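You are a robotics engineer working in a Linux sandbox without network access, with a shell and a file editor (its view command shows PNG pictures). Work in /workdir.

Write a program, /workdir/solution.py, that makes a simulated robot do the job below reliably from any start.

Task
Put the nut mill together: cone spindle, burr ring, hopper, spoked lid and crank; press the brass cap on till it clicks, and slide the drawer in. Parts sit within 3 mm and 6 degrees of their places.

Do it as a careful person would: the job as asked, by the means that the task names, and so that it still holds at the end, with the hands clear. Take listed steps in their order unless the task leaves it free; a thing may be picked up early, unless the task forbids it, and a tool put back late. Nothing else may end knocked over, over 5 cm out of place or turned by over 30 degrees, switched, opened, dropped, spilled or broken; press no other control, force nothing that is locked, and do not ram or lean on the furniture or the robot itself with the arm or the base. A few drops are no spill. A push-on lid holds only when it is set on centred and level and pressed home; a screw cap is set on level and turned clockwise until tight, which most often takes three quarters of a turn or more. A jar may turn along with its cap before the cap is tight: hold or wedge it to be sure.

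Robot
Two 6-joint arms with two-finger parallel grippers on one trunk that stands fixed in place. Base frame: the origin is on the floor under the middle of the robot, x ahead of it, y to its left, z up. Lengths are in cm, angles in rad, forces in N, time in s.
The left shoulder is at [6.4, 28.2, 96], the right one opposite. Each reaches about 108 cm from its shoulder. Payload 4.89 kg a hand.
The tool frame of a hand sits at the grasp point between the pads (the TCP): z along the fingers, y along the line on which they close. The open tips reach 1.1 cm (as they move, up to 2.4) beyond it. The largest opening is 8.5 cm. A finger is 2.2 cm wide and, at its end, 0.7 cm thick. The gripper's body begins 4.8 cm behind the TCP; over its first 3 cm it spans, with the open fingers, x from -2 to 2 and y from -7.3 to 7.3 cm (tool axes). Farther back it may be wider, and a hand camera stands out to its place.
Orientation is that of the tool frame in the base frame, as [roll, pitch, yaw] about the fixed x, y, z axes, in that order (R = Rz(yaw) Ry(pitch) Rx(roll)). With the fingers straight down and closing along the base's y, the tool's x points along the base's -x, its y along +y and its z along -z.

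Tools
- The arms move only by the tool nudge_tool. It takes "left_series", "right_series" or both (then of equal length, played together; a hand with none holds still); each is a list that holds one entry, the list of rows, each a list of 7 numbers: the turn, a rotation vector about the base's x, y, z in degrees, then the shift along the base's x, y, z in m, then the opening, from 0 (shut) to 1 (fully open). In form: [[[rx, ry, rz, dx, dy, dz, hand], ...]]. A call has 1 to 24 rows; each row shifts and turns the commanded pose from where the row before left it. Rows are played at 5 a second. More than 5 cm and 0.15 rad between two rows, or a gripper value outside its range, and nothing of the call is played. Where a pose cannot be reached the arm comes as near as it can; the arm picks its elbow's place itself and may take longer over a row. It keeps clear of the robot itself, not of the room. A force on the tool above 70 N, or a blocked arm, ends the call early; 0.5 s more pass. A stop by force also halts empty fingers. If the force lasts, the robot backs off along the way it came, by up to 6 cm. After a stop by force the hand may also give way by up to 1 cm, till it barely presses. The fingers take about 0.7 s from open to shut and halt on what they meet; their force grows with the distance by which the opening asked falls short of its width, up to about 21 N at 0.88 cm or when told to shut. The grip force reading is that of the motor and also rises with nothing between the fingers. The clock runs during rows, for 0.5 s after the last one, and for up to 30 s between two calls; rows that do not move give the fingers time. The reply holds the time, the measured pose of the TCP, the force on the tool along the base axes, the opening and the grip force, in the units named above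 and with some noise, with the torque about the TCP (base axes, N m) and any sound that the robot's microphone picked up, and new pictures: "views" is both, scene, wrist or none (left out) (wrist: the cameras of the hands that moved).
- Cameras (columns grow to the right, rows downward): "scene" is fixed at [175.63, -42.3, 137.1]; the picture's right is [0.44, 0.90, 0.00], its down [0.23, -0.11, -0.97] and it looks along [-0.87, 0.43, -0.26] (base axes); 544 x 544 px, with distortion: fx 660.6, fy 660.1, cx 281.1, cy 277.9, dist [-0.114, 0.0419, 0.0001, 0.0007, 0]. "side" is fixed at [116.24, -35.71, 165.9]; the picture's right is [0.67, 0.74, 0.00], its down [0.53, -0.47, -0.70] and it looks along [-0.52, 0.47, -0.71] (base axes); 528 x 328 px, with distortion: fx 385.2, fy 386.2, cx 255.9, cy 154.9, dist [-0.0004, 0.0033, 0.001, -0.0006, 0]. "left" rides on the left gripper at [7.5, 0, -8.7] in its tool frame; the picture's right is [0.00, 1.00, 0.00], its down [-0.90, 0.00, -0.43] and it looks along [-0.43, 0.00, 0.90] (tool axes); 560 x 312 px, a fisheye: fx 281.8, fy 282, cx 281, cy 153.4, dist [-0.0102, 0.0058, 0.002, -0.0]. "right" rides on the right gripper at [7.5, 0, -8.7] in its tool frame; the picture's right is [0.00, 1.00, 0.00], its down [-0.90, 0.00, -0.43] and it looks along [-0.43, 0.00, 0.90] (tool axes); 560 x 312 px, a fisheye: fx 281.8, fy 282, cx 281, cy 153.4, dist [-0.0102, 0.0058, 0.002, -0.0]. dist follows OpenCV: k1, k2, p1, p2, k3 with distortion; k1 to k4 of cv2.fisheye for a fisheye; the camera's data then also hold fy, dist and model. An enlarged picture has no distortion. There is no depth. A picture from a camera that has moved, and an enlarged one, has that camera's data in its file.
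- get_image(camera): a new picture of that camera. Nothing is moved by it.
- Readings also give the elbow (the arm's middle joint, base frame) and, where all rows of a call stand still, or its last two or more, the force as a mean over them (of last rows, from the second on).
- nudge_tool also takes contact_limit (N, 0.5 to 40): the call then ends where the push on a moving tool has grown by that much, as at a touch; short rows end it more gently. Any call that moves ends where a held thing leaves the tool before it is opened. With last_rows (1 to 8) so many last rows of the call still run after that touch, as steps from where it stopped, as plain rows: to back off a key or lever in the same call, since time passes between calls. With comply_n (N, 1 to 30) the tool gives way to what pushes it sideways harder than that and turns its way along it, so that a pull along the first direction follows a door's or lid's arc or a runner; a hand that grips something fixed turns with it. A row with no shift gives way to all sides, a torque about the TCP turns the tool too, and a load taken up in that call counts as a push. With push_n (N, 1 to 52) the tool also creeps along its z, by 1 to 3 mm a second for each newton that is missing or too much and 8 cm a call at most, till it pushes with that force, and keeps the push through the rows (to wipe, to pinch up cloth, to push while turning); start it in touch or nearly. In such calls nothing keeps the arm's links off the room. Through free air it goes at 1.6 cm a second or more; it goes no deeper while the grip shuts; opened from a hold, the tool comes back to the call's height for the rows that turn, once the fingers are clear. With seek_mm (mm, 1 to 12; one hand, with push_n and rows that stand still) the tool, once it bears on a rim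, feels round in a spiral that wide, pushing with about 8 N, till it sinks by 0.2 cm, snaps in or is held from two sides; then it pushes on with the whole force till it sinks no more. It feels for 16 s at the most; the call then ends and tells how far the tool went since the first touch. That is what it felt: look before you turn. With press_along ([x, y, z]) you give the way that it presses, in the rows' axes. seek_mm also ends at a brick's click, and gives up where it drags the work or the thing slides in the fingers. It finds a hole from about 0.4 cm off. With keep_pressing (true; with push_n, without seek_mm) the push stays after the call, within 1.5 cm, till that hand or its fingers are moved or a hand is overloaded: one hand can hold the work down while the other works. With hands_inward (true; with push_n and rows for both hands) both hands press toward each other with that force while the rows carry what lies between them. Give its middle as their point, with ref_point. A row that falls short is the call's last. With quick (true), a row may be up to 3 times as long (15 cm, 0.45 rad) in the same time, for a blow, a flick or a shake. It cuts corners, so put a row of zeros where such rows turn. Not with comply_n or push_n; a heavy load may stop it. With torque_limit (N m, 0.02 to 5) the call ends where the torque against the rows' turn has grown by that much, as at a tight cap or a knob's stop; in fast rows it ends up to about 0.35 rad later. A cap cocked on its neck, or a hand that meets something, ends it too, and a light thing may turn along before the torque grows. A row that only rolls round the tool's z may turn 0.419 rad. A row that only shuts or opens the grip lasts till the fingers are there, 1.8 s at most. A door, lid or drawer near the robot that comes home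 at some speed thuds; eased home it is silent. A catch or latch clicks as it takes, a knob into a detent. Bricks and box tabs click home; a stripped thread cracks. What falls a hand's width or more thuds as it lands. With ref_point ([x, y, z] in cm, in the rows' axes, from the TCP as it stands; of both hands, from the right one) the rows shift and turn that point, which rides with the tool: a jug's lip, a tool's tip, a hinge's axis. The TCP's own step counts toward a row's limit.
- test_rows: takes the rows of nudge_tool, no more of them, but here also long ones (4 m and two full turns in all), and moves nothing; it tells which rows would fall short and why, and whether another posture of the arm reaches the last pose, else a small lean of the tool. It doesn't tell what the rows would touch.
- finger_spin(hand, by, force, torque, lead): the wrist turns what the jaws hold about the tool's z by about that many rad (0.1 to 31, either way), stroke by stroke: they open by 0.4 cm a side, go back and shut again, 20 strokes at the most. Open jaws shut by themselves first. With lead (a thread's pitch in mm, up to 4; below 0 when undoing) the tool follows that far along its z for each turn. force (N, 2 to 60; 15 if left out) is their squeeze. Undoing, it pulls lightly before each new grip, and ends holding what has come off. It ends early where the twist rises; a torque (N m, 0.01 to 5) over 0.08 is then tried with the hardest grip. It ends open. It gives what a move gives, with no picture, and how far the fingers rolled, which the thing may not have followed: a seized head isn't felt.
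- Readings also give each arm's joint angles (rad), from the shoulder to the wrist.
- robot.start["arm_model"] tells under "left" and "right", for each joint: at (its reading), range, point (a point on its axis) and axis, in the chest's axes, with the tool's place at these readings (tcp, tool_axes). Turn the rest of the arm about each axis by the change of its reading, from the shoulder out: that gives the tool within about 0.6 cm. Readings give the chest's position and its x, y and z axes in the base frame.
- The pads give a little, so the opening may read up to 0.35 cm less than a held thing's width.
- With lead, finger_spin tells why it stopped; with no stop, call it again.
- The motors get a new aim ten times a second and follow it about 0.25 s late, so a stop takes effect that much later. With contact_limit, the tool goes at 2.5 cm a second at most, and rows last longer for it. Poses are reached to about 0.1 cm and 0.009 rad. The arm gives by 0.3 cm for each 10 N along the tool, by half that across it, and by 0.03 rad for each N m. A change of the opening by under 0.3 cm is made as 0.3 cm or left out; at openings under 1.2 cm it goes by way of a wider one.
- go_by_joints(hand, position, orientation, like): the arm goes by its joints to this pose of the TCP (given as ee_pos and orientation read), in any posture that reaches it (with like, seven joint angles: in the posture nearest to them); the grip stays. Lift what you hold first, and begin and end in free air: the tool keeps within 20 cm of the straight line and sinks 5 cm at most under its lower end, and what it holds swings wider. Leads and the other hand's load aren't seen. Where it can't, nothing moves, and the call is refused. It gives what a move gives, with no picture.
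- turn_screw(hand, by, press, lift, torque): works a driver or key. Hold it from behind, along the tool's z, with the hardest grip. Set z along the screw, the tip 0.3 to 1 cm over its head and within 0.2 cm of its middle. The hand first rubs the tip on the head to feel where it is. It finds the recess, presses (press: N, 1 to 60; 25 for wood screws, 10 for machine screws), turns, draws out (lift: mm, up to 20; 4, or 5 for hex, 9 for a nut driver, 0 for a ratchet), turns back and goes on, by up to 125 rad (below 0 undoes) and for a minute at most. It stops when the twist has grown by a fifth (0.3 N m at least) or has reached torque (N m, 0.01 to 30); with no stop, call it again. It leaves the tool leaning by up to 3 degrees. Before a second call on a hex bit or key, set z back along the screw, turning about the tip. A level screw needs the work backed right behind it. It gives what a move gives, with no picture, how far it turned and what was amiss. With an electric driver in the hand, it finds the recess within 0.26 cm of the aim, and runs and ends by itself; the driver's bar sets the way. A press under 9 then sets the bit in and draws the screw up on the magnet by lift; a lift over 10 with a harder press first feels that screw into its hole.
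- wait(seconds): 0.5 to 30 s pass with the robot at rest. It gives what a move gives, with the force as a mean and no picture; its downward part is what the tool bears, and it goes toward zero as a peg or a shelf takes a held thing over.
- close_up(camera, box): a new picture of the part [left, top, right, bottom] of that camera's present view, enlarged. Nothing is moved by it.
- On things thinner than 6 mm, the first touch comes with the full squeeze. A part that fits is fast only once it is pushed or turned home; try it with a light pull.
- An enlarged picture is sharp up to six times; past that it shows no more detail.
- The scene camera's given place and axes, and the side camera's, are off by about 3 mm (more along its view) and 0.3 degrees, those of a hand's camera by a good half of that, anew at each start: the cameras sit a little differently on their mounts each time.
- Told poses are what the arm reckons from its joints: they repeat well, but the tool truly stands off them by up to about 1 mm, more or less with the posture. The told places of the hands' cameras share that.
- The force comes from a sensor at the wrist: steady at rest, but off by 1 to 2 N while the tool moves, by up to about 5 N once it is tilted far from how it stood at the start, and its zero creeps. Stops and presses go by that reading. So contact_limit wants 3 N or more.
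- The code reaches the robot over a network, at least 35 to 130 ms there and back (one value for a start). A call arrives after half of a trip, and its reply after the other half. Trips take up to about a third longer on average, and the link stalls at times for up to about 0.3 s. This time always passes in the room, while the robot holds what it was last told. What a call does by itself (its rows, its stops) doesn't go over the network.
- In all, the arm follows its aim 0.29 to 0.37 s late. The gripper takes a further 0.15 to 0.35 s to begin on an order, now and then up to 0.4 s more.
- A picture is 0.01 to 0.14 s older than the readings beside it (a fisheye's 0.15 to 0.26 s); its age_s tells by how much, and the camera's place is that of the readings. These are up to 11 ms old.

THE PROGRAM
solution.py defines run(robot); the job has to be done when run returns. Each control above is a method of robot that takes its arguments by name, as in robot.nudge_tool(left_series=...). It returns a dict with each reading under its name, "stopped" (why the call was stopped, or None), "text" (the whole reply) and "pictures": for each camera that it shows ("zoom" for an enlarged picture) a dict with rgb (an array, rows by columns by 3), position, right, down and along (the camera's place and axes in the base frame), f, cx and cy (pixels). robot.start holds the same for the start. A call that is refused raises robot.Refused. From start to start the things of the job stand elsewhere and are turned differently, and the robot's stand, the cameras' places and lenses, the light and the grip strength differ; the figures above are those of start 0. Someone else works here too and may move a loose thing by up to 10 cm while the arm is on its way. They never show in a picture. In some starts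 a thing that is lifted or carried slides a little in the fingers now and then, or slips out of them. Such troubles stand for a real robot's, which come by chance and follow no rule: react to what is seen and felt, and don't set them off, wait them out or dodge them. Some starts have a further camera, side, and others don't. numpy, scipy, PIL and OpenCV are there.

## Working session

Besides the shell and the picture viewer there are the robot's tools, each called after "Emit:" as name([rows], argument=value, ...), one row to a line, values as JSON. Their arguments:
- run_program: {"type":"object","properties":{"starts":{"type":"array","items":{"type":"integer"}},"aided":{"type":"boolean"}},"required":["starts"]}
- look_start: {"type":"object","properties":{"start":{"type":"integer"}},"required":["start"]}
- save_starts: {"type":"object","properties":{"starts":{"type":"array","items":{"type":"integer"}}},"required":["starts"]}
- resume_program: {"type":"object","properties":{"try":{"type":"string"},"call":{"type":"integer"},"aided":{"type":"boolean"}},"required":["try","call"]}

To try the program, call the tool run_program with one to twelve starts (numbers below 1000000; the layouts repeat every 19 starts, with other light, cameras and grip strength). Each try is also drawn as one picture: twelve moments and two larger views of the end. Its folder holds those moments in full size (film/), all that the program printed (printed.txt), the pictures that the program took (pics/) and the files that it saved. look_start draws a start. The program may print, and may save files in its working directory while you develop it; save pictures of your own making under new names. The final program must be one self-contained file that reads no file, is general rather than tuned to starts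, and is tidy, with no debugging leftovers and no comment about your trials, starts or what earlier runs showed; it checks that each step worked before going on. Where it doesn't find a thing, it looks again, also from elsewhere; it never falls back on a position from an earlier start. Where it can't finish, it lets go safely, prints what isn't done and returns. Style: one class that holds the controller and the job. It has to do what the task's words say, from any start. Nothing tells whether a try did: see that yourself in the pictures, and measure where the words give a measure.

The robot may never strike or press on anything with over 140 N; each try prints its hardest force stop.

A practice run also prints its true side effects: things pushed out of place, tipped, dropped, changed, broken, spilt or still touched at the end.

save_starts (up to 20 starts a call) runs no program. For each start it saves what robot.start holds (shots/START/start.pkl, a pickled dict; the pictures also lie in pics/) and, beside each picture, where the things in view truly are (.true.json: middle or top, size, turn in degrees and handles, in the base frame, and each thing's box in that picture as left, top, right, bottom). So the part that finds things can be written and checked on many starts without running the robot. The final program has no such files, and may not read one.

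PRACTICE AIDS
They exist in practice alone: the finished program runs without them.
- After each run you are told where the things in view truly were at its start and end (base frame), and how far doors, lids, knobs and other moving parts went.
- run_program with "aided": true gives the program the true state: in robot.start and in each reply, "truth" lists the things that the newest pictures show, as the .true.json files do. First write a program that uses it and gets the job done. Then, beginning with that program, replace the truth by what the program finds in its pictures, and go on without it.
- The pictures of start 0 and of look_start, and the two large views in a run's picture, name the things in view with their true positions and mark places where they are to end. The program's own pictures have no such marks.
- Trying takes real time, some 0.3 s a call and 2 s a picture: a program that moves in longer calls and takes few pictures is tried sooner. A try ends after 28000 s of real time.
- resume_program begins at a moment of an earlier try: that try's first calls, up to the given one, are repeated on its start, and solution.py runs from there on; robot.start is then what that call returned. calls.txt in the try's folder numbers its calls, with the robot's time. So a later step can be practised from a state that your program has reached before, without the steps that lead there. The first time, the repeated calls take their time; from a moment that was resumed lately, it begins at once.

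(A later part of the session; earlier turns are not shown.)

```bash
cd /workdir; cat src/d_job.py | head -560
```

```text
# ---------------------------------------------------------------- the job

# width: of the part between the pads. opening: on the way in and out. spots: (bearing in the
# part's frame, ahead, aside) of the grip. heights: of the pads' lowest corner, the best first.
# tilts: the cost of each tilt of the hand. frame: in which all this is given.
Grip = namedtuple("Grip", "width opening spots heights tilts frame", defaults=[np.eye(4)])
# place: in the case's frame. way: out of the seat. depth: how far out it first touches.
# clear: how far out it is free to move sideways. guide: the part it is lined up on.
Seat = namedtuple("Seat", "place yaws way depth clear guide")
Plan = namedtuple("Plan", "hand grip hold goal cost")


def tilts_near(best):
    return {tilt: ((tilt - best) / 22) ** 2 for tilt in (-25, -12, 0, 12, 25, 35, 45, 60)}


def flipped(height):
    return shift(z=height) @ turn(y=180)


ROUND, SQUARE = range(0, 360, 15), range(0, 360, 90)
CENTRED = [(about, 0, 0) for about in ROUND]
CLEAR_OF_LUGS = [(about, 0, 0) for about in ROUND if 40 < about % 180 < 140]
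ON_THE_TOP_PLATE = [(about, 0, aside) for about in (90, 270) for aside in (-4.35, 4.35)]
ON_THE_RIM = [(about, 0, aside) for about in ROUND for aside in (-4.78, 4.78)]
GRIPS = {
    "case": Grip(3.5, 5.3, ON_THE_TOP_PLATE, [7.5], tilts_near(0)),
    "spindle": Grip(1.2, 3.6, CENTRED, [8.3], tilts_near(25)),
    "ring": Grip(5.15, 7.0, CLEAR_OF_LUGS, [1.35], tilts_near(35)),
    "hopper": Grip(0.35, 2.2, ON_THE_RIM, [4.45], tilts_near(0)),
    "lid": Grip(2.6, 4.4, CENTRED, [1.3], tilts_near(25)),
    "crank": Grip(2.4, 4.0, CENTRED[2:-1], [0.18, 0.5], tilts_near(20)),
    "cap": Grip(2.1, 3.8, CENTRED, [0.25], tilts_near(25)),
    "drawer": Grip(7.2, 8.5, [(180, -x, 0) for x in (0.8, 2.4, 2.8)], [1.7], {25: 0, 30: 0.2}),
}
ASTRIDE_KNOB = Grip(3.2, 3.2, [(0, 8.4, 0), (180, -8.4, 0)], [1.2], tilts_near(35))
ON_THE_CAP = Grip(0.0, 0.0, CENTRED, [2.2], tilts_near(0))

# A part that has fallen is turned upright, by way of its side if it is upside down.
STEEP = {tilt: (abs(tilt) / 65) ** 4 for tilt in (-90, -65, -55, -45, -30, 0, 30, 45, 55, 65, 90)}
LYING_SPINDLE = Grip(1.2, 2.6, CENTRED, [6.3, 4.8, 7.8], {45: 0.5, 55: 0.0, 65: 0.5, 75: 2.0})
ANYHOW = {tilt: ((tilt - 90) / 40) ** 2 for tilt in range(45, 136, 15)}
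FROM_BELOW = {
    "ring": Grip(5.15, 7.0, CLEAR_OF_LUGS, [0.3], STEEP, flipped(2.4)),
    "hopper": Grip(6.06, 7.8, CENTRED, [4.3], STEEP, flipped(5.5)),
    "cap": Grip(2.1, 3.8, CENTRED, [0.2], STEEP, flipped(1.82)),
}
ON_ITS_SIDE = {
    "spindle": [turn(y=96.8)], "hopper": [turn(y=66)], "cap": [turn(y=90)],
    "ring": [turn(y=90) @ turn(z=roll) for roll in (0, -35, 35)],
    "crank": [turn(z=90 * side) @ turn(y=3) @ turn(x=75 * side) for side in (1, -1)],
}
LEANING = {"spindle": [turn(y=angle) for angle in (15, 25, 35, 45, 80)]}

SEATS = {
    "spindle": Seat(shift(z=5.13), SQUARE, UP, 1.35, 4.6, "case"),
    "ring": Seat(shift(z=7.3), (0, 180), UP, 1.2, 12.2, "case"),
    "hopper": Seat(shift(z=8.5), ROUND, UP, 1.2, 11.0, "ring"),
    "lid": Seat(shift(z=13.25), ROUND, UP, 5.15, 6.3, "spindle"),
    "crank": Seat(shift(z=16.1), SQUARE, UP, 2.3, 3.4, "spindle"),
    "cap": Seat(shift(z=17.52), ROUND, UP, 0.8, 2.0, "spindle"),
    "drawer": Seat(shift(5.2, 0, 1.14), (0,), np.array([1.0, 0, 0]), 5.9, 6.4, "case"),
}
IN_THE_BLOCK = shift(z=0.5)
DRAWER_HOME = shift(0.6, 0, 0.97)
DRAWER_LANE = np.array([(x, y, z) for x in np.arange(7, 20.1, 1) for y in np.arange(-5, 5.1, 1)
                        for z in (1, 3) if x < 18.1 or z > 2 > abs(y)])

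YAWS = {"case": range(0, 180, 5), "hopper": [0], "lid": range(0, 120, 6), "drawer": range(0, 360, 4),
        "crank": range(0, 360, 4), "block": range(0, 90, 6), "ring": range(0, 180, 15), "cap": [0],
        "spindle": range(0, 90, 15)}
SURVEY_PLACES = {"left": ((1, 42), (5, 26), (-4, 10)), "right": ((-2, -28), (3, -12), (-0.5, 4))}
RISK_ALLOWED = 7.0
SURELY_THERE = 0.63
SETBACKS_ALLOWED = 12


def hold_for(grip, spot, height, tilt):
    """The tool's pose in the part's frame."""
    about, ahead, aside = spot
    tip, turned = tip_reach(grip.width), hand_turn(0, tilt)
    across = np.interp(tilt, (-60, -40, -25, 25, 40, 60), (0, 0.5, 0.5, -0.5, -0.5, 0))
    bite = apply(turned, (across, 0, tip - np.interp(abs(tilt), (55, 75), (0.3, 1.0))))
    lowest = apply(turned, [(-1.1, 0, tip), (1.1, 0, tip)])[:, 2].min()
    return grip.frame @ turn(z=about) @ shift(ahead - bite[0], aside, height - lowest) @ turned


def holds_on(grip, pose):
    """All holds of a grip, each drawn up a little if a fingertip would meet the counter, and
    their costs."""
    ways = list(product(grip.spots, grip.heights, grip.tilts))
    holds = np.array([hold_for(grip, *way) for way in ways])
    tips = [(x, y * (grip.width / 2 + 0.7), tip_reach(grip.width), 0) for x in (-1.1, 1.1) for y in (-1, 1)]
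    lowest = carried(pose @ holds, np.array(tips))[..., 2].min(axis=1)
    holds[:, :3, 3] += np.outer(np.clip(COUNTER + 0.12 - lowest, 0, 0.5), pose[2, :3])
    return holds, [1.5 * grip.heights.index(height) + grip.tilts[tilt] for _, height, tilt in ways]


def rests(name, leaning=False):
    """The ways in which a part can lie, each with the yaws that tell apart how it is turned."""
    ways = [(turn(), YAWS[name])]
    ways += [(turn(y=180), YAWS[name])] if name in FROM_BELOW else []
    tipped = ON_ITS_SIDE.get(name, []) + (LEANING.get(name, []) if leaning else [])
    ways += [(turned, range(0, 360, 6)) for turned in tipped]
    return [(laid(SHAPES[name], turned), yaws) for turned, yaws in ways]


def overlap(body, others, gap=0.0):
    """Whether the (model, pose) body comes nearer than `gap` to one of the others."""
    return any(distance(*a, apply(b[1], b[0].edges[:, :3]), gap).min() < gap
               for other in others for a, b in ((body, other), (other, body)))


def from_afar(name, pose, views, others):
    """Fits a part that stands upright on the counter to the nearest of the views."""
    return fit(SHAPES[name], pose, nearest(views, pose), (0.2, 0.2, 0, 0, 0, 3), None, others)


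class Setback(Exception):
    """A step went wrong and has to be tried again."""


class MillAssembler:
    def __init__(self, robot):
        self.robot = robot
        self.readings = dict(robot.start)
        self.heard = ""
        self.hand = "right"
        self.aim = self.tool()
        self.opening = FULL_OPENING
        self.camera_error = {}
        self.parts = {}
        self.clutter = cKDTree(np.zeros((1, 3)))
        self.work_area = None
        self.mounted = []
        self.disturbed = set()
        self.last_seen = {}
        self.tried = {}
        self.put_at = {}
        self.drawer_shut = False
        self.held = None
        self.grip = None
        self.in_hand = np.eye(4)
        self.taken_from = np.eye(4)
        self.taken_by = np.eye(4)

    # ------------------------------------------------------------ moving

    def tool(self):
        pose = shift(*self.readings[self.hand + "_ee_pos"])
        angles = self.readings[self.hand + "_orientation"]
        pose[:3, :3] = Rotation.from_euler("xyz", angles).as_matrix()
        return pose

    def finger_gap(self):
        return self.readings[self.hand + "_opening"]

    def play(self, tools, **options):
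        """Leads the working hand through the poses. Returns why it was stopped, if it was."""
        while len(tools):
            tools = [*straight(self.hand, self.aim, tools[0], 4.5, 8.0), *tools[1:]]
            batch, tools = tools[:24], tools[24:]
            rows = [[*turn_between(a, b), *(b - a)[:3, 3] / 100, self.opening / FULL_OPENING]
                    for a, b in zip([self.aim, *batch], batch)]
            series = {self.hand + "_series": [np.array(rows).tolist()]}
            reply = self.robot.nudge_tool(**series, views="none", **options)
            self.readings.update(reply)
            self.heard += str(reply.get("heard", ""))
            self.aim, stopped = batch[-1], reply["stopped"]
            self.keep_track(batch, stopped)
            if self.held and (self.finger_gap() < 0.12 or "left the tool" in str(stopped)):
                name, self.held = self.held, None
                del self.parts[name]
                self.last_seen[name] = self.tool() @ self.in_hand
                raise Setback(f"the {name} slipped out of the fingers")
            if stopped or np.linalg.norm((self.aim - batch[-1])[:3, 3]) > 3:
                return stopped or "the arm fell short"
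        return None

    def keep_track(self, tools, stopped):
        """Draws the aim toward the measured pose. The arm comes to rest a little off each time,
        so one reading is only half believed."""
        now = self.tool()
        if stopped:
            self.aim = min(tools, key=lambda tool: np.linalg.norm(tool[:3, 3] - now[:3, 3]))
        off = now[:3, 3] - self.aim[:3, 3]
        share = 0.5 if np.linalg.norm(off) < 0.4 else 1.0
        place = self.aim[:3, 3] + share * off
        self.aim = turn(*share * turn_between(self.aim, now)) @ self.aim
        self.aim[:3, 3] = place

    def move(self, goal, step=1.5):
        return self.play([*straight(self.hand, self.aim, goal, step), goal])

    def feel(self, goal, step=0.1, limit=4.0):
        """A slow move that ends at a touch."""
        return self.play(straight(self.hand, self.aim, goal, step), contact_limit=limit)

    def ease(self, goal, step=0.5):
        """A slow move on which nothing should be met."""
        if self.feel(goal, step, limit=6.0):
            raise Setback("the hand met something")

    def set_fingers(self, opening):
        self.opening = opening
        self.play([self.aim] * 4)

    def bodies(self, *without):
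        return [(SHAPES[name], pose) for name, pose in self.parts.items() if name not in without]

    def clearance(self, hand, tools, balls, bodies, margin):
        """For each tool pose: the room to the arm's limits, the gap to each of the bodies and
        lastly to the counter, and each ball's gap to the clutter."""
        room, _, arm = posture(hand, tools)
        balls = np.concatenate([carried(tools, balls), arm], axis=1)
        centres, radii = balls[..., :3], balls[..., 3]
        gaps = [distance(*body, centres, radii.ravel() + margin) for body in bodies]
        gaps = (np.array(gaps + [centres[..., 2] - COUNTER]) - radii).min(axis=2)
        return room, gaps, self.clutter.query(centres, distance_upper_bound=8)[0] - radii

    def risk(self, hand, tools, balls, bodies, margin=1.5, shunned=0):
        """For each tool pose, a cost for coming near things and limits; infinite past them.
        shunned: how many of the first bodies should not even be brushed."""
        fine, costs = posture(hand, tools)[0] >= 0, np.full(len(tools), np.inf)
        room, gaps, loose = self.clearance(hand, tools[fine], balls, bodies, margin)
        cost = (np.maximum(1 - gaps / margin, 0) ** 2).sum(axis=0)
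        cost += 6 * (np.maximum(1 - gaps[:shunned] / 0.7, 0) ** 2).sum(axis=0)
        crowding = np.maximum(1 - loose / (margin + 0.5), 0) ** 2
        cost += 6 * crowding.max(axis=1) + 0.1 * crowding.sum(axis=1)
        cost += 2 * np.maximum(1 - room / 4, 0) ** 2
        cost += np.interp(gaps.min(axis=0), (-0.25, 0), (15, 0))
        costs[fine] = np.where(gaps.min(axis=0) < -0.25, np.inf, cost)
        return costs

    def room_around(self, points, names):
        gaps = [distance(SHAPES[name], self.parts[name], points, 3) for name in names]
        return np.min(gaps + [self.clutter.query(points)[0]], axis=0)

    def hazard(self, name, points):
        """How bad a place it is for the part to come down under each of the points: on other
        things, behind the case, or outside the area that the parts show to be counter."""
        ground = points * [1, 1, 0] + (COUNTER + 0.5) * UP
        inside = np.array([cv2.pointPolygonTest(self.work_area, p[:2], True) for p in ground])
        room = self.room_around(ground, set(self.parts) - {name}) - radius_of(SHAPES[name])
        behind = ground[:, 0] - self.parts["case"][0, 3]
        return (2 * np.maximum(1 - inside / 5, 0) ** 2 + 2 * np.clip(1 - room / 4, 0, 1)
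                + np.maximum(behind / 8, 0) ** 2)

    def strain(self, tools):
        """The cost of passing through each tool pose, and its gap to the nearest thing."""
        balls, fall = hand_balls(self.finger_gap()), 0.0
        if self.held:
            load = np.pad(apply(self.in_hand, SHAPES[self.held].skin), ((0, 0), (0, 1)))
            balls, load = np.vstack([balls, load]), carried(tools, load)[..., :3]
            height = np.maximum(load[..., 2].min(axis=1) - COUNTER, 0)
            fall = height / 6 + (1 + height / 10) * self.hazard(self.held, load.mean(axis=1))
        room, gaps, loose = self.clearance(self.hand, tools, balls, self.bodies(self.held), 2.5)
        gap = np.min([*gaps[:-1], 2 * gaps[-1], loose.min(axis=1) - 0.5], axis=0)
        limits = 3 * np.maximum(1 - room / 3, 0) ** 2 + 500 * (room < 0)
        return 1 + fall + limits + 8 * np.maximum(2.5 - gap, 0) ** 3, gap

    def route(self, goal):
        """A short way to the goal that is clear of everything, and low if there is a load."""
        hand, start = self.hand, self.aim
        direct = straight(hand, start, goal)
        if self.strain(direct)[0].max() < 2:
            return direct
        ends = np.array([start[:3, 3], goal[:3, 3]])
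        middle = ends.mean(axis=0)
        mill = self.parts["case"][:3, 3] if "case" in self.parts else middle
        rings = [mill + compass(*ring) for ring in ((4, 120), (11, 45), (16, 40), (22, 36))]
        places = np.vstack([ends, ends - [5, 0, 0], middle, middle + compass(10, 90), *rings,
                            (56, 25 * SIDE[hand], 0)])
        levels = [ends[:, 2].max(), *(ends[:, 2].min() + np.array([0, 4, 9, 16, 25]))]
        turns = between(hand, start, goal, (0, 0.5, 1))
        if not self.held and np.ptp(winding(hand, turns)) > 90:
            turns[1] = hand_turn(winding(hand, turns)[1], 0)
        stops = np.array([start, goal] + [shift(*([x, y, z] - tool[:3, 3])) @ tool for tool in turns
                                          for x, y, _ in places for z in levels])
        turned = np.r_[0, 1, np.repeat((0, 0.5, 1), len(places) * len(levels))]
        steps = np.c_[stops[:, :3, 3] / 3, turned * len(straight(hand, start, goal, 999))]
        legs = cheapest_way(steps, self.strain(stops)[0],
                            lambda i, j: self.strain(straight(hand, stops[i], stops[j]))[0].sum())
        return np.concatenate([straight(hand, stops[i], stops[j]) for i, j in legs])

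    def travel(self, goal):
        """Follows a route to the goal; slowly and by feel where it comes near something."""
        route = self.route(goal)
        if posture(self.hand, route)[0][2:].min(initial=0) < -1:
            raise Setback("there is no way within the arm's reach")
        near = self.strain(route)[1] < 1.2
        near[1:] |= near[:-1].copy()
        for part in np.split(np.arange(len(route)), np.flatnonzero(np.diff(near)) + 1):
            tools, caution = [*route[part], route[part[-1]]], {}
            if near[part[0]]:
                legs = zip([self.aim, *tools], tools)
                tools = np.concatenate([straight(self.hand, *leg, 0.5, 3) for leg in legs])
                caution = {"contact_limit": 8.0}
            if self.play(tools, **caution):
                raise Setback("the arm was stopped on its way")

    def park(self):
        self.travel(shift(38, 48 * SIDE[self.hand], 124) @ hand_turn(180, 0))

    def use(self, hand):
        """Makes this the working hand, with the other one out of its way."""
        if hand != self.hand:
            self.park()
            self.hand = hand
            self.aim = self.tool()
            self.opening = min(self.finger_gap(), FULL_OPENING)

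    # ------------------------------------------------------------ looking

    def picture(self, frame):
        """An enlarged view of that box of the working hand's camera."""
        self.readings.update(self.robot.close_up(camera=self.hand, box=frame))
        picture, tool = self.readings["pictures"]["zoom"], self.tool()
        camera = tool @ self.camera_error.get(self.hand, np.eye(4)) @ CAMERA
        axes = np.c_[picture["right"], picture["down"], picture["along"]]
        camera[:3, :3] = Rotation.from_matrix(axes).as_matrix()
        if self.held:
            self.parts[self.held] = tool @ self.in_hand
        return View(picture, camera, carried(tool[None], hand_balls(self.finger_gap()))[0])

    def zoom(self, points):
        """An enlarged view of the points, placed by a rough model of the fisheye."""
        lens = self.robot.start["pictures"][self.hand]
        size = np.array(lens["rgb"].shape[1::-1])
        local = apply(inverse(self.tool() @ CAMERA), points)
        angle = np.arctan2(np.linalg.norm(local[:, :2], axis=1), local[:, 2])
        pixels = [lens["cx"], lens["cy"]] + lens["f"] * angle[:, None] * unit(local[:, :2])
        low, high = np.clip([pixels.min(axis=0), pixels.max(axis=0)], 0, size)
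        half = np.clip(0.5 * (high - low).max() + 12, 47, size.min() / 2)
        middle = np.clip((low + high) / 2, half, size - half)
        return self.picture([int(round(v)) for v in (*(middle - half), *(middle + half))])

    def view_of(self, name):
        return self.zoom(apply(self.parts[name], SHAPES[name].edges[:, :3]))

    def calibrate(self):
        """Finds how far the camera is off its told place, from how it sees the fingers."""
        errors = []
        for opening in (2.0, 3.0, 4.2):
            self.set_fingers(opening)
            model, tool = pads(self.finger_gap(), tip_reach(self.finger_gap())), self.tool()
            view = self.zoom(apply(tool, model.edges[:, :3]))
            view.balls = view.balls[:0]
            found = fit(model, tool, [view], (0.18, 0.18, 0.18, 0, 0, 0))
            errors.append((inverse(found.pose) @ tool)[:3, 3] * (found.support > 0.5))
        self.camera_error[self.hand] = shift(*np.median(errors, axis=0))

    def survey(self):
        """Overlapping views from above, with one hand after the other."""
        views = []
        for hand in sorted(SIDE, key=lambda hand: hand == self.hand):
            self.use(hand)
            places = SURVEY_PLACES[hand]
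            for x, heading, tilt in ((52, 60, 25.5), (67, 60, 25.5), (82, 55, 25.5), (94, 30, 35)):
                places = places[::-1]
                for dx, y in places:
                    turned = hand_turn(-SIDE[hand] * heading, tilt)
                    tool = shift(x + dx, y, COUNTER + 40) @ turned @ shift(*-CAMERA[:3, 3])
                    if posture(hand, tool[None])[0][0] > 0:
                        self.travel(tool)
                        if hand not in self.camera_error:
                            self.calibrate()
                        if self.opening < FULL_OPENING:
                            self.set_fingers(FULL_OPENING)
                        views.append(self.picture([128, 0, 434, 306]))
        return views

    def find_case(self, views):
        """Forgets the loose parts and finds the case. What is mounted on it goes along."""
        model, before = SHAPES["case"], self.parts.get("case")
        layer = fuser([flatten(view, []) for view in views])
        leads, load = search(layer, model, np.eye(4), YAWS["case"], 3, before), {}
        if self.mounted:
            load = {name: inverse(before) @ self.parts[name] for name in self.mounted}
            leads = [before] + [pose @ turn(z=90 * round(bearing((inverse(pose) @ before)[:3, 0]) / 90))
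                                for pose in leads]
        case, support = min((from_afar("case", pose, views, [(SHAPES[n], pose @ load[n]) for n in load])
                             for pose in leads), key=by_support)
        if support < 0.5:
            raise Setback("the case is not to be seen")
        self.parts = {"case": case, **{name: case @ load[name] for name in load}}

    def take_stock(self):
        """Finds the case, the loose parts and whatever else stands on the counter."""
        views = self.survey()
        self.last_seen.update(self.parts)
        self.find_case(views)
        flat_views = [flatten(view, self.bodies()) for view in views]
        layer = fuser(flat_views)
        for name in YAWS:
            if name not in (*self.parts, *self.disturbed, "spindle"):
                for pose in search(layer, SHAPES[name], np.eye(4), YAWS[name]):
                    found = from_afar(name, pose, views, self.bodies())
                    if found.support > 0.58 and not overlap((SHAPES[name], pose), self.bodies()):
                        self.parts[name] = found.pose
                        break
        if "block" in self.parts and "spindle" not in self.disturbed:
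            self.parts.setdefault("spindle", self.parts["block"] @ IN_THE_BLOCK)
        if self.work_area is None:
            points = [apply(pose, model.skin)[:, :2] for model, pose in self.bodies()]
            self.work_area = cv2.convexHull(np.float32(np.vstack(points)))
        points = raised_points(flat_views, layer)
        self.map_clutter(points)
        for name in SEATS:
            if name not in self.parts:
                self.find_lost(name, views, layer)
                self.map_clutter(points)

    def map_clutter(self, points):
        """What stands up from the counter and is not a known part is taken to be solid."""
        for model, pose in self.bodies():
            points = points[solid_distance(model.bounds, apply(inverse(pose), points)) > 1.5]
        columns = np.vstack([solid_things(points) - drop * UP for drop in range(13)])
        self.clutter = cKDTree(np.unique(columns[columns[:, 2] > COUNTER], axis=0))

    def match(self, name, pose, views, spread):
        """Fits a part that may lie in any way. Its colours count toward the support."""
        model, others = SHAPES[name], self.bodies(name)
        frame = shift(*apply(pose, middle_of(model))) @ turn(z=bearing(pose[:3, 2]))
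        found = fit(model, pose, views, spread, frame, others)
        if overlap((model, found.pose), others, -0.4):
            return Fit(found.pose, 0.0)
        paint = paint_likeness(model, found.pose, views, others) or 0.0
        return Fit(found.pose, found.support * (0.6 + 0.4 * paint))

    def fallen(self, name, pose):
        """Where a part would come to rest if it sank straight down from that pose."""
        model, others = SHAPES[name], self.bodies(name)
        height = apply(pose, model.skin)[:, 2].min() - COUNTER
        way = raised(pose, *np.linspace(0, -height, int(abs(height) / 0.2) + 2))
        return next((pose for pose in way if overlap((model, pose), others, -0.1)), way[-1])

    def leads(self, name, layer):
        """Poses in which a lost part may be: on the counter, on something low, or in a seat."""
        model, last = SHAPES[name], self.last_seen.get(name)
        leads = [pose for way in rests(name, True) for pose in search(layer, model, *way, 3, last)]
        leads += [self.fallen(name, shift(z=2.5) @ pose) for pose in leads
                  if overlap((model, pose), self.bodies(), -0.3)]
        if last is not None:
            leads.append(self.fallen(name, upright(last) if lean(last) < 25 else last))
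        if name == self.next_part():
            leads.append(self.parts["case"] @ SEATS[name].place)
        if name == "spindle" and "block" in self.parts:
            leads.append(self.parts["block"] @ IN_THE_BLOCK)
        return leads

    def find_lost(self, name, views, layer):
        """Looks closely at the places where the part seems likeliest to lie."""
        model, tried, best = SHAPES[name], [], Fit(np.eye(4), 0.0)
        leads = [self.match(name, pose, nearest(views, pose), (0.2, 0.2, 0.1, 3, 3, 3))
                 for pose in self.leads(name, layer)]
        for pose, support in sorted(leads, key=by_support):
            if len(tried) == 4 or best.support > max(support + 0.05, SURELY_THERE):
                break
            place = apply(pose, middle_of(model))
            if all(np.linalg.norm((place - other)[:2]) > 2 for other in tried):
                tried.append(place)
                best = min(best, self.examine(name, pose), key=by_support)
        if best.support < SURELY_THERE:
            raise Setback(f"the {name} is not to be seen")
        self.parts[name] = best.pose

    def examine(self, name, guess):
        """Fits the part, in all the ways it can lie, to views of that place from several sides."""
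        model, others, views = SHAPES[name], self.bodies(name), []
        self.parts[name], place = guess, apply(guess, middle_of(model))
        eyes = np.vstack([place + compass(r, 30) + h * UP for r, h in ((7, 18), (12, 18), (8, 26))])
        seen = np.array([unhidden(apply(guess, model.skin), eye, others).mean() for eye in eyes])
        eyes = eyes[seen > 0.8 * seen.max()]
        while len(eyes) and len(views) < 3 and self.vantage(eyes, place):
            views.append(self.zoom(place + compass(radius_of(model) + 1.5, 45)))
            eyes = eyes[np.linalg.norm((eyes - views[-1].camera[:3, 3])[:, :2], axis=1) > 9]
        del self.parts[name]
        if not views:
            return Fit(guess, 0.0)
        seeds = [shift(*place[:2], COUNTER) @ turn(z=yaw) @ rest for rest, yaws in rests(name)
                 for yaw in yaws[::max(1, len(yaws) // 12)]]
        rough = sorted((self.match(name, seed, views, (0.6, 0.6, 0.05, 0, 0, 8)) for seed in seeds),
                       key=by_support)
        rocked = sorted((self.match(name, guess @ turn(*by), views, (0.4, 0.4, 0.3, 3, 3, 4))
                         for by in [(0, 0, 0), *compass(10, 60)]), key=by_support)
        rough = rocked[:2] + rough[:4]
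        return min((self.match(name, pose, views, (0.1, 0.1, 0.1, 6, 4, 3)) for pose, _ in rough),
                   key=by_support)

    def vantage(self, eyes, point):
        """Takes a hand's camera to the handiest of the places, with the point in its view.
        Returns whether one of them can be reached."""
        options = []
        tools = np.array([shift(*eye) @ hand_turn(heading, tilt) @ shift(*-CAMERA[:3, 3])
                          for eye in eyes for heading in ROUND for tilt in (0, 25, 45, 60)])
        seen = unit(np.array([apply(inverse(tool @ CAMERA), point) for tool in tools]))
        off = np.hypot(seen[:, 0] / 0.5, (seen[:, 1] + 0.1) / 0.25)
        tools, off = tools[off < 1], off[off < 1]
        for hand in SIDE:
            balls = np.vstack([hand_balls(FULL_OPENING), hand_balls(self.readings[hand + "_opening"])])
            cost = self.risk(hand, tools, balls + [0, 0, 0, 0.7], self.bodies(), 2.5)
            swing = winding(hand, tools) - winding(hand, self.aim[None])
            cost += 0.3 * off ** 2 + (np.abs(swing) / 150 if hand == self.hand else 1.5)
            options.append((cost.min(), hand, tools[cost.argmin()]))
        cost, hand, tool = min(options, key=lambda option: option[0])
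        if np.isfinite(cost):
            self.use(hand)
            self.travel(tool)
            if self.opening < FULL_OPENING:
                self.set_fingers(FULL_OPENING)
        return np.isfinite(cost)

    def measure(self, name, view, spread, frame=None, slides=()):
        """Fits a part to the view, starting from where it is thought to be. A loose part that
        does not fit well there is looked for after each of the slides, and then farther off."""
        pose, model, others = self.parts[name], SHAPES[name], self.bodies(name)
        frame = shift(*pose[:3, 3]) if frame is None else frame
        found = fit(model, pose, [view], spread, frame, others)
        for slide in slides:
            if found.support < 0.95:
                slid = fit(model, slide @ pose, [view], spread, frame, others)
                found = slid if slid.support > found.support + 0.04 else found
        if found.support < 0.7 and name not in self.mounted:
            wider = fit(model, pose, [view], 3 * np.array(spread), frame, others)
            found = wider if wider.support > max(found.support + 0.08, 0.7) else found
        if found.support < 0.55:
            self.disturbed.add(name)
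            raise Setback(f"the {name} is not where it was")
        if name == "ring":  # One lug's far edge fits the other edge of the model's nearly as well.
            found = fit(model, found.pose, [view], (0.02, 0.02, 0.02, 0, 0, 18), None, others)
        return found.pose

    def shift_mill(self, motion):
        self.parts.update({part: motion @ self.parts[part] for part in ("case", *self.mounted)})

    def sight_mill(self, name, view, spread, frame=None):
        """Measures a part of the mill. The rest of it is taken to be off by as much."""
        pose = self.measure(name, view, spread, frame)
        motion = pose @ inverse(self.parts[name])
        if name != "case":
            point = (pose if frame is None else frame)[:3, 3]
            motion = shift(*apply(motion, point) - point)
        self.shift_mill(motion)
        self.parts[name] = pose

    def sight_case(self):
        view = self.view_of("case")
        self.sight_mill("case", view, (0.25, 0.25, 0.1, 0, 0, 1.5))
        return view

    def find_front(self):
        """The case looks the same both ways round from above; its label tells the front."""
        eyes = [(x, y, z) for x in (-16, 16) for y in (-5, 0, 5) for z in (24, 28)]
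        if not self.vantage(apply(self.parts["case"], eyes), apply(self.parts["case"], (0, 0, 6))):
            raise Setback("the front of the case is not to be seen")
        view = self.sight_case()
        self.parts["case"] = max((self.parts["case"] @ turn(z=yaw) for yaw in (0, 180)),
                                 key=lambda pose: paint_likeness(SHAPES["case"], pose, [view]))
```

```bash
cd /workdir; sed -n 560,1068p src/d_job.py
```

```text
    # ------------------------------------------------------------ handling

    def plan(self, name, grip, goals, way_in=lambda tool: [tool], later=0.0):
        """The hand, the hold and the goal with the least risk, both here and at the goal.
        Ways that were tried before are liked less.
        way_in: gives the poses that lead to one of the tool. later: a cost for each goal."""
        pose, others = self.parts[name], self.bodies(name)
        shut = hand_balls(grip.width + 0.4)
        both = np.vstack([shut, hand_balls(grip.opening)])
        all_holds, liking = holds_on(grip, pose)

        def worst(hand, ways, balls, bodies, shunned=0):
            risks = self.risk(hand, np.concatenate(ways), balls, bodies, shunned=shunned)
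            return risks.reshape(len(ways), -1).max(axis=1)

        options = [(np.inf, Plan(self.hand, grip, np.eye(4), goals[0], np.inf))]
        for hand in SIDE:
            downs = [raised(tool, 0, 2, 4.5, 7) for tool in pose @ all_holds]
            here = worst(hand, downs, both, [*others, (SHAPES[name], pose)], len(others)) + liking
            holds, here = all_holds[np.isfinite(here)], here[np.isfinite(here)]
            if not len(holds):
                continue
            ends = np.concatenate([goal @ holds for goal in goals])
            _, first, same = np.unique(np.round(ends * 50), True, True, axis=0)
            there = worst(hand, [way_in(tool) for tool in ends[first]], shut, others)
            there += worst(hand, [way_out(tool) for tool in ends[first]], both, others)
            cost = there[same].reshape(len(goals), -1) + here + later
            swing = winding(hand, ends).reshape(cost.shape) - winding(hand, pose @ holds)
            way = (ends.reshape(*cost.shape, 4, 4) - pose @ holds) @ [0, 0, -20, 1]
            effort = cost + np.abs(swing) / 150 + np.linalg.norm(way[..., :2], axis=2) / 40
            for heading in self.tried.get((name, hand), []):
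                effort += 2 * np.exp(-((winding(hand, pose @ holds) - heading) / 40) ** 2)
            i, j = np.unravel_index(effort.argmin(), cost.shape)
            options.append((effort[i, j], Plan(hand, grip, holds[j], goals[i], cost[i, j])))
        return min(options, key=lambda option: option[0])[1]

    def reach(self, name, plan):
        """Looks closely at the part and comes down around it."""
        if np.isinf(plan.cost):
            raise Setback(f"no hand can take the {name} to its place")
        self.use(plan.hand)
        heading = winding(plan.hand, self.parts[name] @ plan.hold[None])[0]
        self.tried.setdefault((name, plan.hand), []).append(heading)
        self.set_fingers(plan.grip.opening)
        self.travel(shift(z=7) @ self.parts[name] @ plan.hold)
        self.parts[name] = self.measure(name, self.view_of(name), (0.3, 0.3, 0.05, 0, 0, 3))
        for height in (3, 1.5, 0):
            self.ease(shift(z=height) @ self.parts[name] @ plan.hold)
        self.parts[name] = self.measure(name, self.view_of(name), (0.1, 0.1, 0.05, 0, 0, 1))
        self.ease(self.parts[name] @ plan.hold)

    def grasp(self, name, plan):
        self.reach(name, plan)
        self.grip = plan.grip
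        self.set_fingers(0.0)
        if abs(self.finger_gap() - self.grip.width) > min(0.5, 0.7 * self.grip.width):
            self.set_fingers(self.grip.opening)
            raise Setback(f"the fingers missed the {name}")
        self.disturbed.add(name)
        self.held, self.taken_from, self.taken_by = name, self.parts[name], self.tool()
        self.in_hand = inverse(self.taken_by) @ self.taken_from

    def pick_up(self, name, plan):
        """A part that is on the spindle is drawn off it."""
        self.grasp(name, plan)
        x, y, z = (inverse(self.parts["case"] @ SEATS[name].place) @ self.taken_from)[:3, 3]
        on_mill = np.hypot(x, y) < 6 and name != "drawer"
        self.move(shift(z=max(SEATS[name].clear - z, 3) if on_mill else 3) @ self.aim, 0.8)
        self.measure_load()

    def measure_load(self):
        """The part may have sunk or swung in the fingers. If it has, it is looked at again."""
        name, bite = self.held, self.tool() @ shift(z=tip_reach(self.finger_gap()) - 0.8)
        slides = [shift(z=-sunk) for sunk in (0.7, 1.5)]
        slides += [shift(z=-0.3) @ bite @ turn(y=swung) @ inverse(bite)
                   for swung in (10, -10, 20, -20, 30, -30)]
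        for _ in range(3):
            self.parts[name] = before = self.tool() @ self.in_hand
            pose = self.measure(name, self.view_of(name), (0.2, 0.12, 0.2, 1, 3, 1.5), bite, slides)
            self.in_hand = inverse(self.tool()) @ pose
            if np.linalg.norm(turn_between(before, pose)) < 4:
                break

    def let_go(self):
        name, self.held = self.held, None
        self.parts[name] = self.tool() @ self.in_hand
        self.set_fingers(self.grip.opening)
        self.withdraw()

    def withdraw(self):
        for tool in way_out(self.aim)[2:]:
            self.ease(tool)

    def insert(self, goal, out, slack=0.35):
        """Eases the load to the goal, against the direction `out`. Where it catches, it is drawn
        back, measured again and tried a little to one side. Returns whether it got there."""
        across = unit(np.cross(out, (0.1, 1, 0)))
        offsets = [radius * apply(turn(*out * angle), across)
                   for radius in (0.09, 0.18) for angle in (0, 120, 240, 60, 180, 300)]
        for offset in [0 * out, 0 * out, *offsets]:
            tool = shift(*offset) @ goal @ inverse(self.in_hand)
            self.move(shift(*out * ((self.aim - tool)[:3, 3] @ out)) @ tool, 0.2)
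            self.feel(shift(*out * -0.25) @ tool)
            if (self.tool() - tool)[:3, 3] @ out < slack:
                return True
            self.move(shift(*out * 0.4) @ self.aim, 0.2)
            self.measure_load()
        return False

    def put_down(self, goal):
        """Brings the load over the goal, and lowers it until it stands on something."""
        self.travel(shift(z=3) @ goal @ inverse(self.in_hand))
        with self.noting_setbacks():
            self.measure_load()
        if self.held:
            self.move(shift(z=2.5) @ goal @ inverse(self.in_hand), 0.5)
            self.feel(shift(z=-7) @ goal @ inverse(self.in_hand), 0.15)
            self.let_go()

    def put_back(self):
        """A load that has swung too far for the hand to follow is set down as it hangs."""
        goal, balls = self.taken_from, hand_balls(self.finger_gap())
        tools = raised(goal @ inverse(self.in_hand), 0.5, 3)
        if self.risk(self.hand, tools, balls, self.bodies(self.held)).max() > 3 * RISK_ALLOWED:
            goal = self.fallen(self.held, shift(z=10) @ self.taken_by @ self.in_hand)
        self.put_down(goal)

    def crowding(self, name, poses):
        """For each pose of the part: 0 if it has room all round, 1 if it touches something."""
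        points = np.array([apply(pose, SHAPES[name].skin) for pose in poses])
        room = self.room_around(points, set(self.parts) - {name}).min(axis=1)
        return np.maximum(1 - room / 2.5, 0)

    def times_put(self, name, places, within):
        """How often the part was taken to near each of the places already."""
        before = np.reshape(self.put_at.get(name, []), (-1, 1, 3))
        return (np.linalg.norm((places - before)[..., :2], axis=2) < within).sum(axis=0)

    def free_spots(self, name):
        """A few free places near the part, each with a cost for how hard it is to go on from it."""
        places = self.parts["case"][:3, 3] + np.vstack([compass(r, 20) for r in (13, 17, 22, 28)])
        costs = self.hazard(name, places)
        costs += np.linalg.norm(places - self.parts[name][:3, 3], axis=1) / 40
        costs += 2 * self.times_put(name, places, 9)
        seated, spots = turn(z=bearing(self.goals(name)[0][:3, 0])), []
        for _ in range(12):
            place, cost = places[costs.argmin()], costs.min()
            costs[np.linalg.norm(places - place, axis=1) < 5.5] = np.inf
            spot = shift(*place[:2], COUNTER)
            with self.supposing({name: spot @ seated}):
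                spots.append((spot, cost + np.clip(self.plan_seating(name).cost - 4, 0, 10)))
        return sorted(spots, key=lambda spot: spot[1])[:5]

    def plan_relay(self, name):
        """A plan to set a part down on a free spot: upright, or else on its side with its top
        toward the robot, from where it can be turned upright next, or else as it lies."""
        model, pose = SHAPES[name], self.parts[name]
        seats = np.array([bearing(goal[:3, 0]) for goal in self.goals(name)])
        ways = [(turn(z=yaw), np.abs(wrap(yaw - seats)).min() / 45) for yaw in ROUND if name != "spindle"]
        if lean(pose) > 30:
            as_it_lies = turn(z=-bearing(pose[:3, 2])) @ shift(*-pose[:3, 3]) @ pose
            sides = [(side, 6) for side in ON_ITS_SIDE.get(name, [])]
            sides.append((as_it_lies, 5 if lean(pose) < 135 else 25))
            ways += [(turn(z=yaw) @ side, cost + abs(yaw - 180) / 45)
                     for yaw in range(60, 301, 30) for side, cost in sides]
        grip = GRIPS[name]._replace(tilts=STEEP)
        if lean(pose) > 135:
            grip = FROM_BELOW[name]
        elif name == "ring":
            grip = grip._replace(spots=CENTRED)
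        elif name == "spindle":
            grip = LYING_SPINDLE._replace(tilts=ANYHOW)
        options = list(product(self.free_spots(name), ways))
        goals = [spot @ laid(model, turned) for (spot, _), (turned, _) in options]
        later = np.array([here + so for (_, here), (_, so) in options])
        later += 20 * self.crowding(name, goals) ** 2
        return self.plan(name, grip, goals, later=later[:, None] - min(cost for (_, cost), _ in options))

    def relay(self, name, plan):
        """Sets a part down somewhere else and checks how it lies there."""
        self.put_at.setdefault(name, []).append(plan.goal[:3, 3])
        self.pick_up(name, plan)
        self.put_down(plan.goal)
        found = self.examine(name, self.parts.get(name, plan.goal))
        if found.support < SURELY_THERE:
            raise Setback(f"the {name} did not stay where it was put")
        self.parts[name] = found.pose

    # ------------------------------------------------------------ the steps

    def next_part(self):
        return next((name for name in SEATS if name not in self.mounted), None)

    @contextmanager
    def supposing(self, changed):
        """Lets the parts stand as `changed` says for a while, to plan ahead."""
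        real, self.parts = self.parts, {**self.parts, **changed}
        try:
            yield
        finally:
            self.parts = real

    def foresee(self, changed, steps):
        """The highest risk of the steps if the parts stood as `changed` says. A step that is too
        risky is moved to the front of the list, to be tried first next time."""
        case, cost = changed.get("case", self.parts["case"]), 0.0
        for name in steps:
            earlier = list(SEATS)[len(self.mounted):list(SEATS).index(name)]
            with self.supposing({**{part: case @ SEATS[part].place for part in earlier}, **changed}):
                if "crank" in earlier and "crank" not in changed:
                    del self.parts["crank"]
                cost = max(cost, self.plan_mount(name).cost)
                if name == "drawer":
                    self.parts[name] = case @ SEATS[name].place
                    cost = max(cost, self.plan_push().cost)
            if cost > RISK_ALLOWED:
                steps.sort(key=lambda step: step != name)
                break
        return cost

    def choose_stand(self):
        """A plan to drag the case a little so that every part can be brought to it, the drawer
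        too. None if it stands well enough as it is."""
        case = self.parts["case"]
        loose = [name for name in self.parts if name != "case"]
        steps = [name for name in SEATS if lean(self.parts[name]) < 30][::-1]
        walls = np.vstack([square(6.4, 0.7), square(6.1, 4), square(6.1, 8)])[:, :3]
        room = min(self.room_around(apply(case, walls), loose).min() - 0.2, 1.5)
        shifts = [(0, 0, 0)] + [*compass(2.5, 45), *compass(4.5, 45)]
        changes = sorted(((by, yaw) for by in shifts for yaw in range(-170, 180, 10)),
                         key=lambda c: np.linalg.norm(c[0]) + 0.3 * c[0][0] + abs(c[1]) / 10)
        options = []
        for change in changes:
            by, yaw = change
            way = [shift(*t * np.array(by)) @ case @ turn(z=t * yaw) for t in np.linspace(1, 0, 7)]
            stays = change is changes[0]
            lane = self.room_around(apply(way[0], DRAWER_LANE), {"block"} & set(loose)).min()
            if lane < (0.7 if stays else 1.5):
                continue
            if min(self.room_around(apply(pose, walls), loose).min() for pose in way) < room:
                continue
            plan = None if stays else self.plan("case", GRIPS["case"], way[:1])
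            cost = 0.0 if stays else plan.cost
            if cost <= RISK_ALLOWED:
                cost = self.foresee({"case": way[0]}, steps)
                options.append((cost, plan))
            if cost <= RISK_ALLOWED - (0 if stays else 1.5):
                break
        return min(options, key=lambda option: option[0], default=(0, None))[1]

    def drag_case(self, plan):
        """The case lags behind the hand as it turns, so it is measured on the way."""
        self.grasp("case", plan)
        with self.noting_setbacks():
            for _ in range(3):
                goal = plan.goal @ inverse(self.in_hand)
                self.play([*straight(self.hand, self.aim, goal, 0.3, 2.0), goal])
                pose = self.measure("case", self.view_of("case"), (0.5, 0.5, 0.1, 0, 0, 8))
                self.in_hand = inverse(self.tool()) @ pose
                if np.linalg.norm(turn_between(pose, plan.goal)) < 1.5:
                    break
        self.held = "case"
        self.let_go()
        self.parts["case"] = upright(self.parts["case"])
        self.sight_case()

    def lookout(self, name, tool, back):
        """The tool's pose at the seat, drawn out and back to see past its load."""
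        seat = SEATS[name]
        out = self.parts["case"][:3, :3] @ (seat.clear * seat.way + (1 - seat.way[2]) * np.r_[2, 0, 3])
        return shift(*(out - back * np.cross(UP, tool[:3, 1]) * seat.way[2])) @ tool

    def best_lookout(self, name, tool):
        guide, balls = SEATS[name].guide, hand_balls(self.finger_gap())
        marks = apply(self.parts[guide], SHAPES[guide].edges[:, :3])
        marks = marks[marks[:, 2] > marks[:, 2].max() - 2.5]
        options = []
        for back in range(2, 11):
            stand = self.lookout(name, tool, back)
            load, fingers = (SHAPES[name], stand @ self.in_hand), carried(stand[None], balls[:-7])[0]
            eye = (stand @ CAMERA)[:3, 3]
            seen = [unhidden(marks + 0.5 * way, eye, [load], fingers) for way in np.eye(3) - 0.5]
            cost = self.risk(self.hand, stand[None], balls, self.bodies(name))[0]
            options.append((cost + 0.1 * back - 3 * np.mean(seen), back, stand))
        return min(options)[2]

    def way_in(self, name, tool):
        seat = SEATS[name]
        out = self.parts["case"][:3, :3] @ seat.way
        tools = [shift(*out * d) @ tool for d in np.linspace(0, seat.clear, 4)]
        return tools + [self.lookout(name, tool, 6)]

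    def goals(self, name):
        """The poses in which the part is seated."""
        seat, base = SEATS[name], self.parts["case"].copy()
        if seat.guide == "spindle":
            top = apply(self.parts["spindle"], (0, 0, 12.8))
            base = shift(*top[:2], base[2, 3]) @ turn(z=bearing(self.parts["spindle"][:3, 0]))
        elif seat.guide == "ring":
            base[:2, 3] = apply(self.parts["ring"], (0, 0, 2.4))[:2]
        return [base @ seat.place @ turn(z=yaw) for yaw in seat.yaws]

    def plan_seating(self, name, later=0.0):
        grip = LYING_SPINDLE if name == "spindle" and lean(self.parts[name]) > 30 else GRIPS[name]
        return self.plan(name, grip, self.goals(name), lambda tool: self.way_in(name, tool), later)

    def plan_mount(self, name):
        """The crank has to point where it leaves room for the last steps."""
        if name != "crank":
            return self.plan_seating(name)
        steps = [step for step in ("drawer", "cap") if step in self.parts]
        risks = [[self.foresee({name: goal}, steps)] for goal in self.goals(name)]
        return self.plan_seating(name, np.clip(np.array(risks) - 3, 0, 50))

    def plan_push(self):
        return self.plan("drawer", ASTRIDE_KNOB, [self.parts["case"] @ shift(x=-1.3) @ DRAWER_HOME])

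    def sight_spindle(self):
        """Measures the spindle's top, which has some play and may have turned."""
        view = self.zoom(apply(self.parts["spindle"] @ shift(z=12.9), compass(1.4, 45)))
        for spread in (0.2, 0.06):
            top = self.parts["spindle"] @ shift(z=12.4)
            self.sight_mill("spindle", view, (spread, spread, 0.03, 0.3, 0.3, 90 * spread), top)

    def line_up(self, name, goal):
        """Holds the load next to its seat and measures both. Returns the pose that seats it."""
        guide = SEATS[name].guide
        for _ in range(3):
            self.travel(self.best_lookout(name, goal @ inverse(self.in_hand)))
            self.measure_load()
            if guide == "spindle":
                self.sight_spindle()
            else:
                self.sight_case()
            if guide == "ring":
                self.sight_mill("ring", self.view_of("ring"), (0.06, 0.06, 0.02, 0, 0, 1))
            balls = hand_balls(self.finger_gap()) - [0, 0, 0, 0.3]
            others, options = self.bodies(name), []
            for pose in self.goals(name):
                way = np.array(self.way_in(name, pose @ inverse(self.in_hand))[:-1])
                swing = np.linalg.norm(turn_between(self.parts[name], pose))
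                options.append((self.risk(self.hand, way, balls, others).max() + swing / 10, swing, pose))
            cost, swing, goal = min(options, key=lambda option: option[0])
            if np.isfinite(cost) and swing < 12:
                return goal
        raise Setback(f"the {name} cannot be lined up with its seat")

    def make_ready(self, name):
        """Moves a part or turns it over if it lies so that it cannot well be mounted."""
        for _ in range(6):
            lying = lean(self.parts[name]) > 30
            cost = np.inf if lying and name != "spindle" else self.plan_seating(name).cost
            if cost <= RISK_ALLOWED or (name == "spindle" and not lying):
                return
            relay = self.plan_relay(name)
            with self.supposing({name: relay.goal}):
                pays = max(relay.cost + 3, self.plan_seating(name).cost + 1) < cost
            if not pays and not (lying and np.isinf(cost)):
                return
            self.relay(name, relay)
        raise Setback(f"the {name} cannot be got into a good grip")

    def mount(self, name):
        """Takes the part, lines it up with its seat, eases it in and lets go."""
        self.make_ready(name)
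        seat, plan = SEATS[name], self.plan_mount(name)
        self.pick_up(name, plan)
        goal = self.line_up(name, plan.goal)
        out = self.parts["case"][:3, :3] @ seat.way
        self.heard = ""
        try:
            for height in (seat.clear, seat.depth + 0.7, seat.depth + 0.4):
                self.ease(shift(*out * height) @ goal @ inverse(self.in_hand))
            if not self.insert(goal, out, 2.0 if name == "drawer" else 0.35):
                raise Setback(f"the {name} does not go in")
        except Setback:
            if self.held:
                self.feel(shift(*out * seat.clear) @ goal @ inverse(self.in_hand), 0.5, 10)
            raise
        if name == "cap":
            self.press()
            with self.noting_setbacks():
                self.centre_top()
        self.let_go()

    def clicked(self):
        return "snap" in self.heard or "click" in self.heard

    def press(self):
        for force in (10, 15, 22, 30):
            if not self.clicked():
                self.play([self.aim] * 8, push_n=force, press_along=[0, 0, -1])
        self.move(shift(z=0.25) @ self.aim, 0.1)

    def centre_top(self):
        """The crank's weight leans the spindle to the end of its play, so the cap is drawn a
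        little past the mill's axis, to the other side."""
        self.measure_load()
        self.sight_case()
        wanted = self.parts["case"][:2, 3] - 0.28 * self.parts["crank"][:2, 0]
        self.feel(shift(*wanted - self.parts["cap"][:2, 3]) @ self.aim, 0.05)

    def press_cap_home(self):
        """Presses on the cap's top with the shut fingers."""
        self.reach("cap", self.plan("cap", ON_THE_CAP, [self.parts["cap"]]))
        self.feel(shift(z=-1.5) @ self.aim)
        self.press()
        self.withdraw()

    def inspect(self, name, spread):
        """Measures the case and then a part on it, along the case's axes."""
        self.sight_case()
        frame = shift(*self.parts[name][:3, 3]) @ turn(z=bearing(self.parts["case"][:3, 0]))
        self.parts[name] = self.measure(name, self.view_of(name), spread, frame)

    def off_place(self, name, place):
        return inverse(self.parts["case"] @ place) @ self.parts[name]

    def seated(self, name):
        """Whether the part was last seen in its seat. The cap and the drawer have yet to go home."""
        off = self.off_place(name, SEATS[name].place)
        slack = {"cap": (0.5, 0.5, 1.0), "drawer": (5.0, 0.5, 0.5)}.get(name, (0.45, 0.45, 0.3))
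        return (np.abs(off[:3, 3]) < slack).all() and lean(off) < 8

    def install(self, name):
        """Mounts a part until it is seen to sit in its place."""
        for _ in range(3):
            if not self.seated(name):
                self.mount(name)
                if name != "drawer":
                    self.inspect(name, (0.15, 0.15, 0.12, 1.5, 1.5, 2))
                if name == "lid":
                    self.sight_spindle()
        if not self.seated(name):
            raise Setback(f"the {name} does not sit in its place")
        if name == "cap" and not self.clicked():
            self.press_cap_home()
        self.mounted.append(name)

    def shut_drawer(self):
        """Pushes on the drawer's front, with a fingertip on either side of its knob."""
        for force in (6, 10, 15):
            self.reach("drawer", self.plan_push())
            home, out = self.parts["case"] @ DRAWER_HOME, self.parts["case"][:3, 0]
            left = (self.parts["drawer"] - home)[:3, 3] @ out
            self.feel(shift(*out * -(left + 2.2)) @ self.aim, 0.12, force)
            tips = apply(self.tool(), [(x, 0, tip_reach(self.finger_gap())) for x in (-1, 1)])
            left = apply(inverse(home @ DRAWER_KNOB), tips)[:, 2].min()
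            self.parts["drawer"] = shift(*out * left) @ home
            self.move(shift(*out * 0.8) @ self.aim, 0.4)
            self.withdraw()
            self.inspect("drawer", (0.1, 0.05, 0.02, 0, 0, 0.5))
            if self.off_place("drawer", DRAWER_HOME)[0, 3] < 0.2:
                self.drawer_shut = True
                return
        raise Setback("the drawer does not shut")

    def work(self):
        """Takes stock and does the steps that are left."""
        self.take_stock()
        if not self.mounted:
            self.find_front()
            for _ in range(3):
                plan = self.choose_stand()
                if plan is None:
                    break
                self.drag_case(plan)
        for name in SEATS:
            if name not in self.mounted:
                self.install(name)
        self.shut_drawer()

    def recover(self):
        """Draws an empty hand up. A load is put back where it was taken from, or if there is no
        way to that place, it is set down on what lies below it."""
        if not self.held:
            self.feel(shift(z=5) @ self.aim, 0.5, 10)
        for _ in range(3):
            if self.held:
                with self.noting_setbacks():
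                    self.put_back()
        if self.held:
            self.feel(shift(z=COUNTER - self.aim[2, 3]) @ self.aim, 0.3)
            self.let_go()

    @contextmanager
    def noting_setbacks(self):
        try:
            yield
        except (Setback, self.robot.Refused) as setback:
            print(f"Setback: {setback}.")

    def assemble(self):
        for _ in range(SETBACKS_ALLOWED):
            with self.noting_setbacks():
                self.work()
                break
            with self.noting_setbacks():
                self.recover()
        with self.noting_setbacks():
            self.park()
        if not self.drawer_shut:
            left = [f"mounting the {name}" for name in SEATS if name not in self.mounted]
            print("Not done:", ", ".join(left + ["shutting the drawer"]))


def run(robot):
    MillAssembler(robot).assemble()
```

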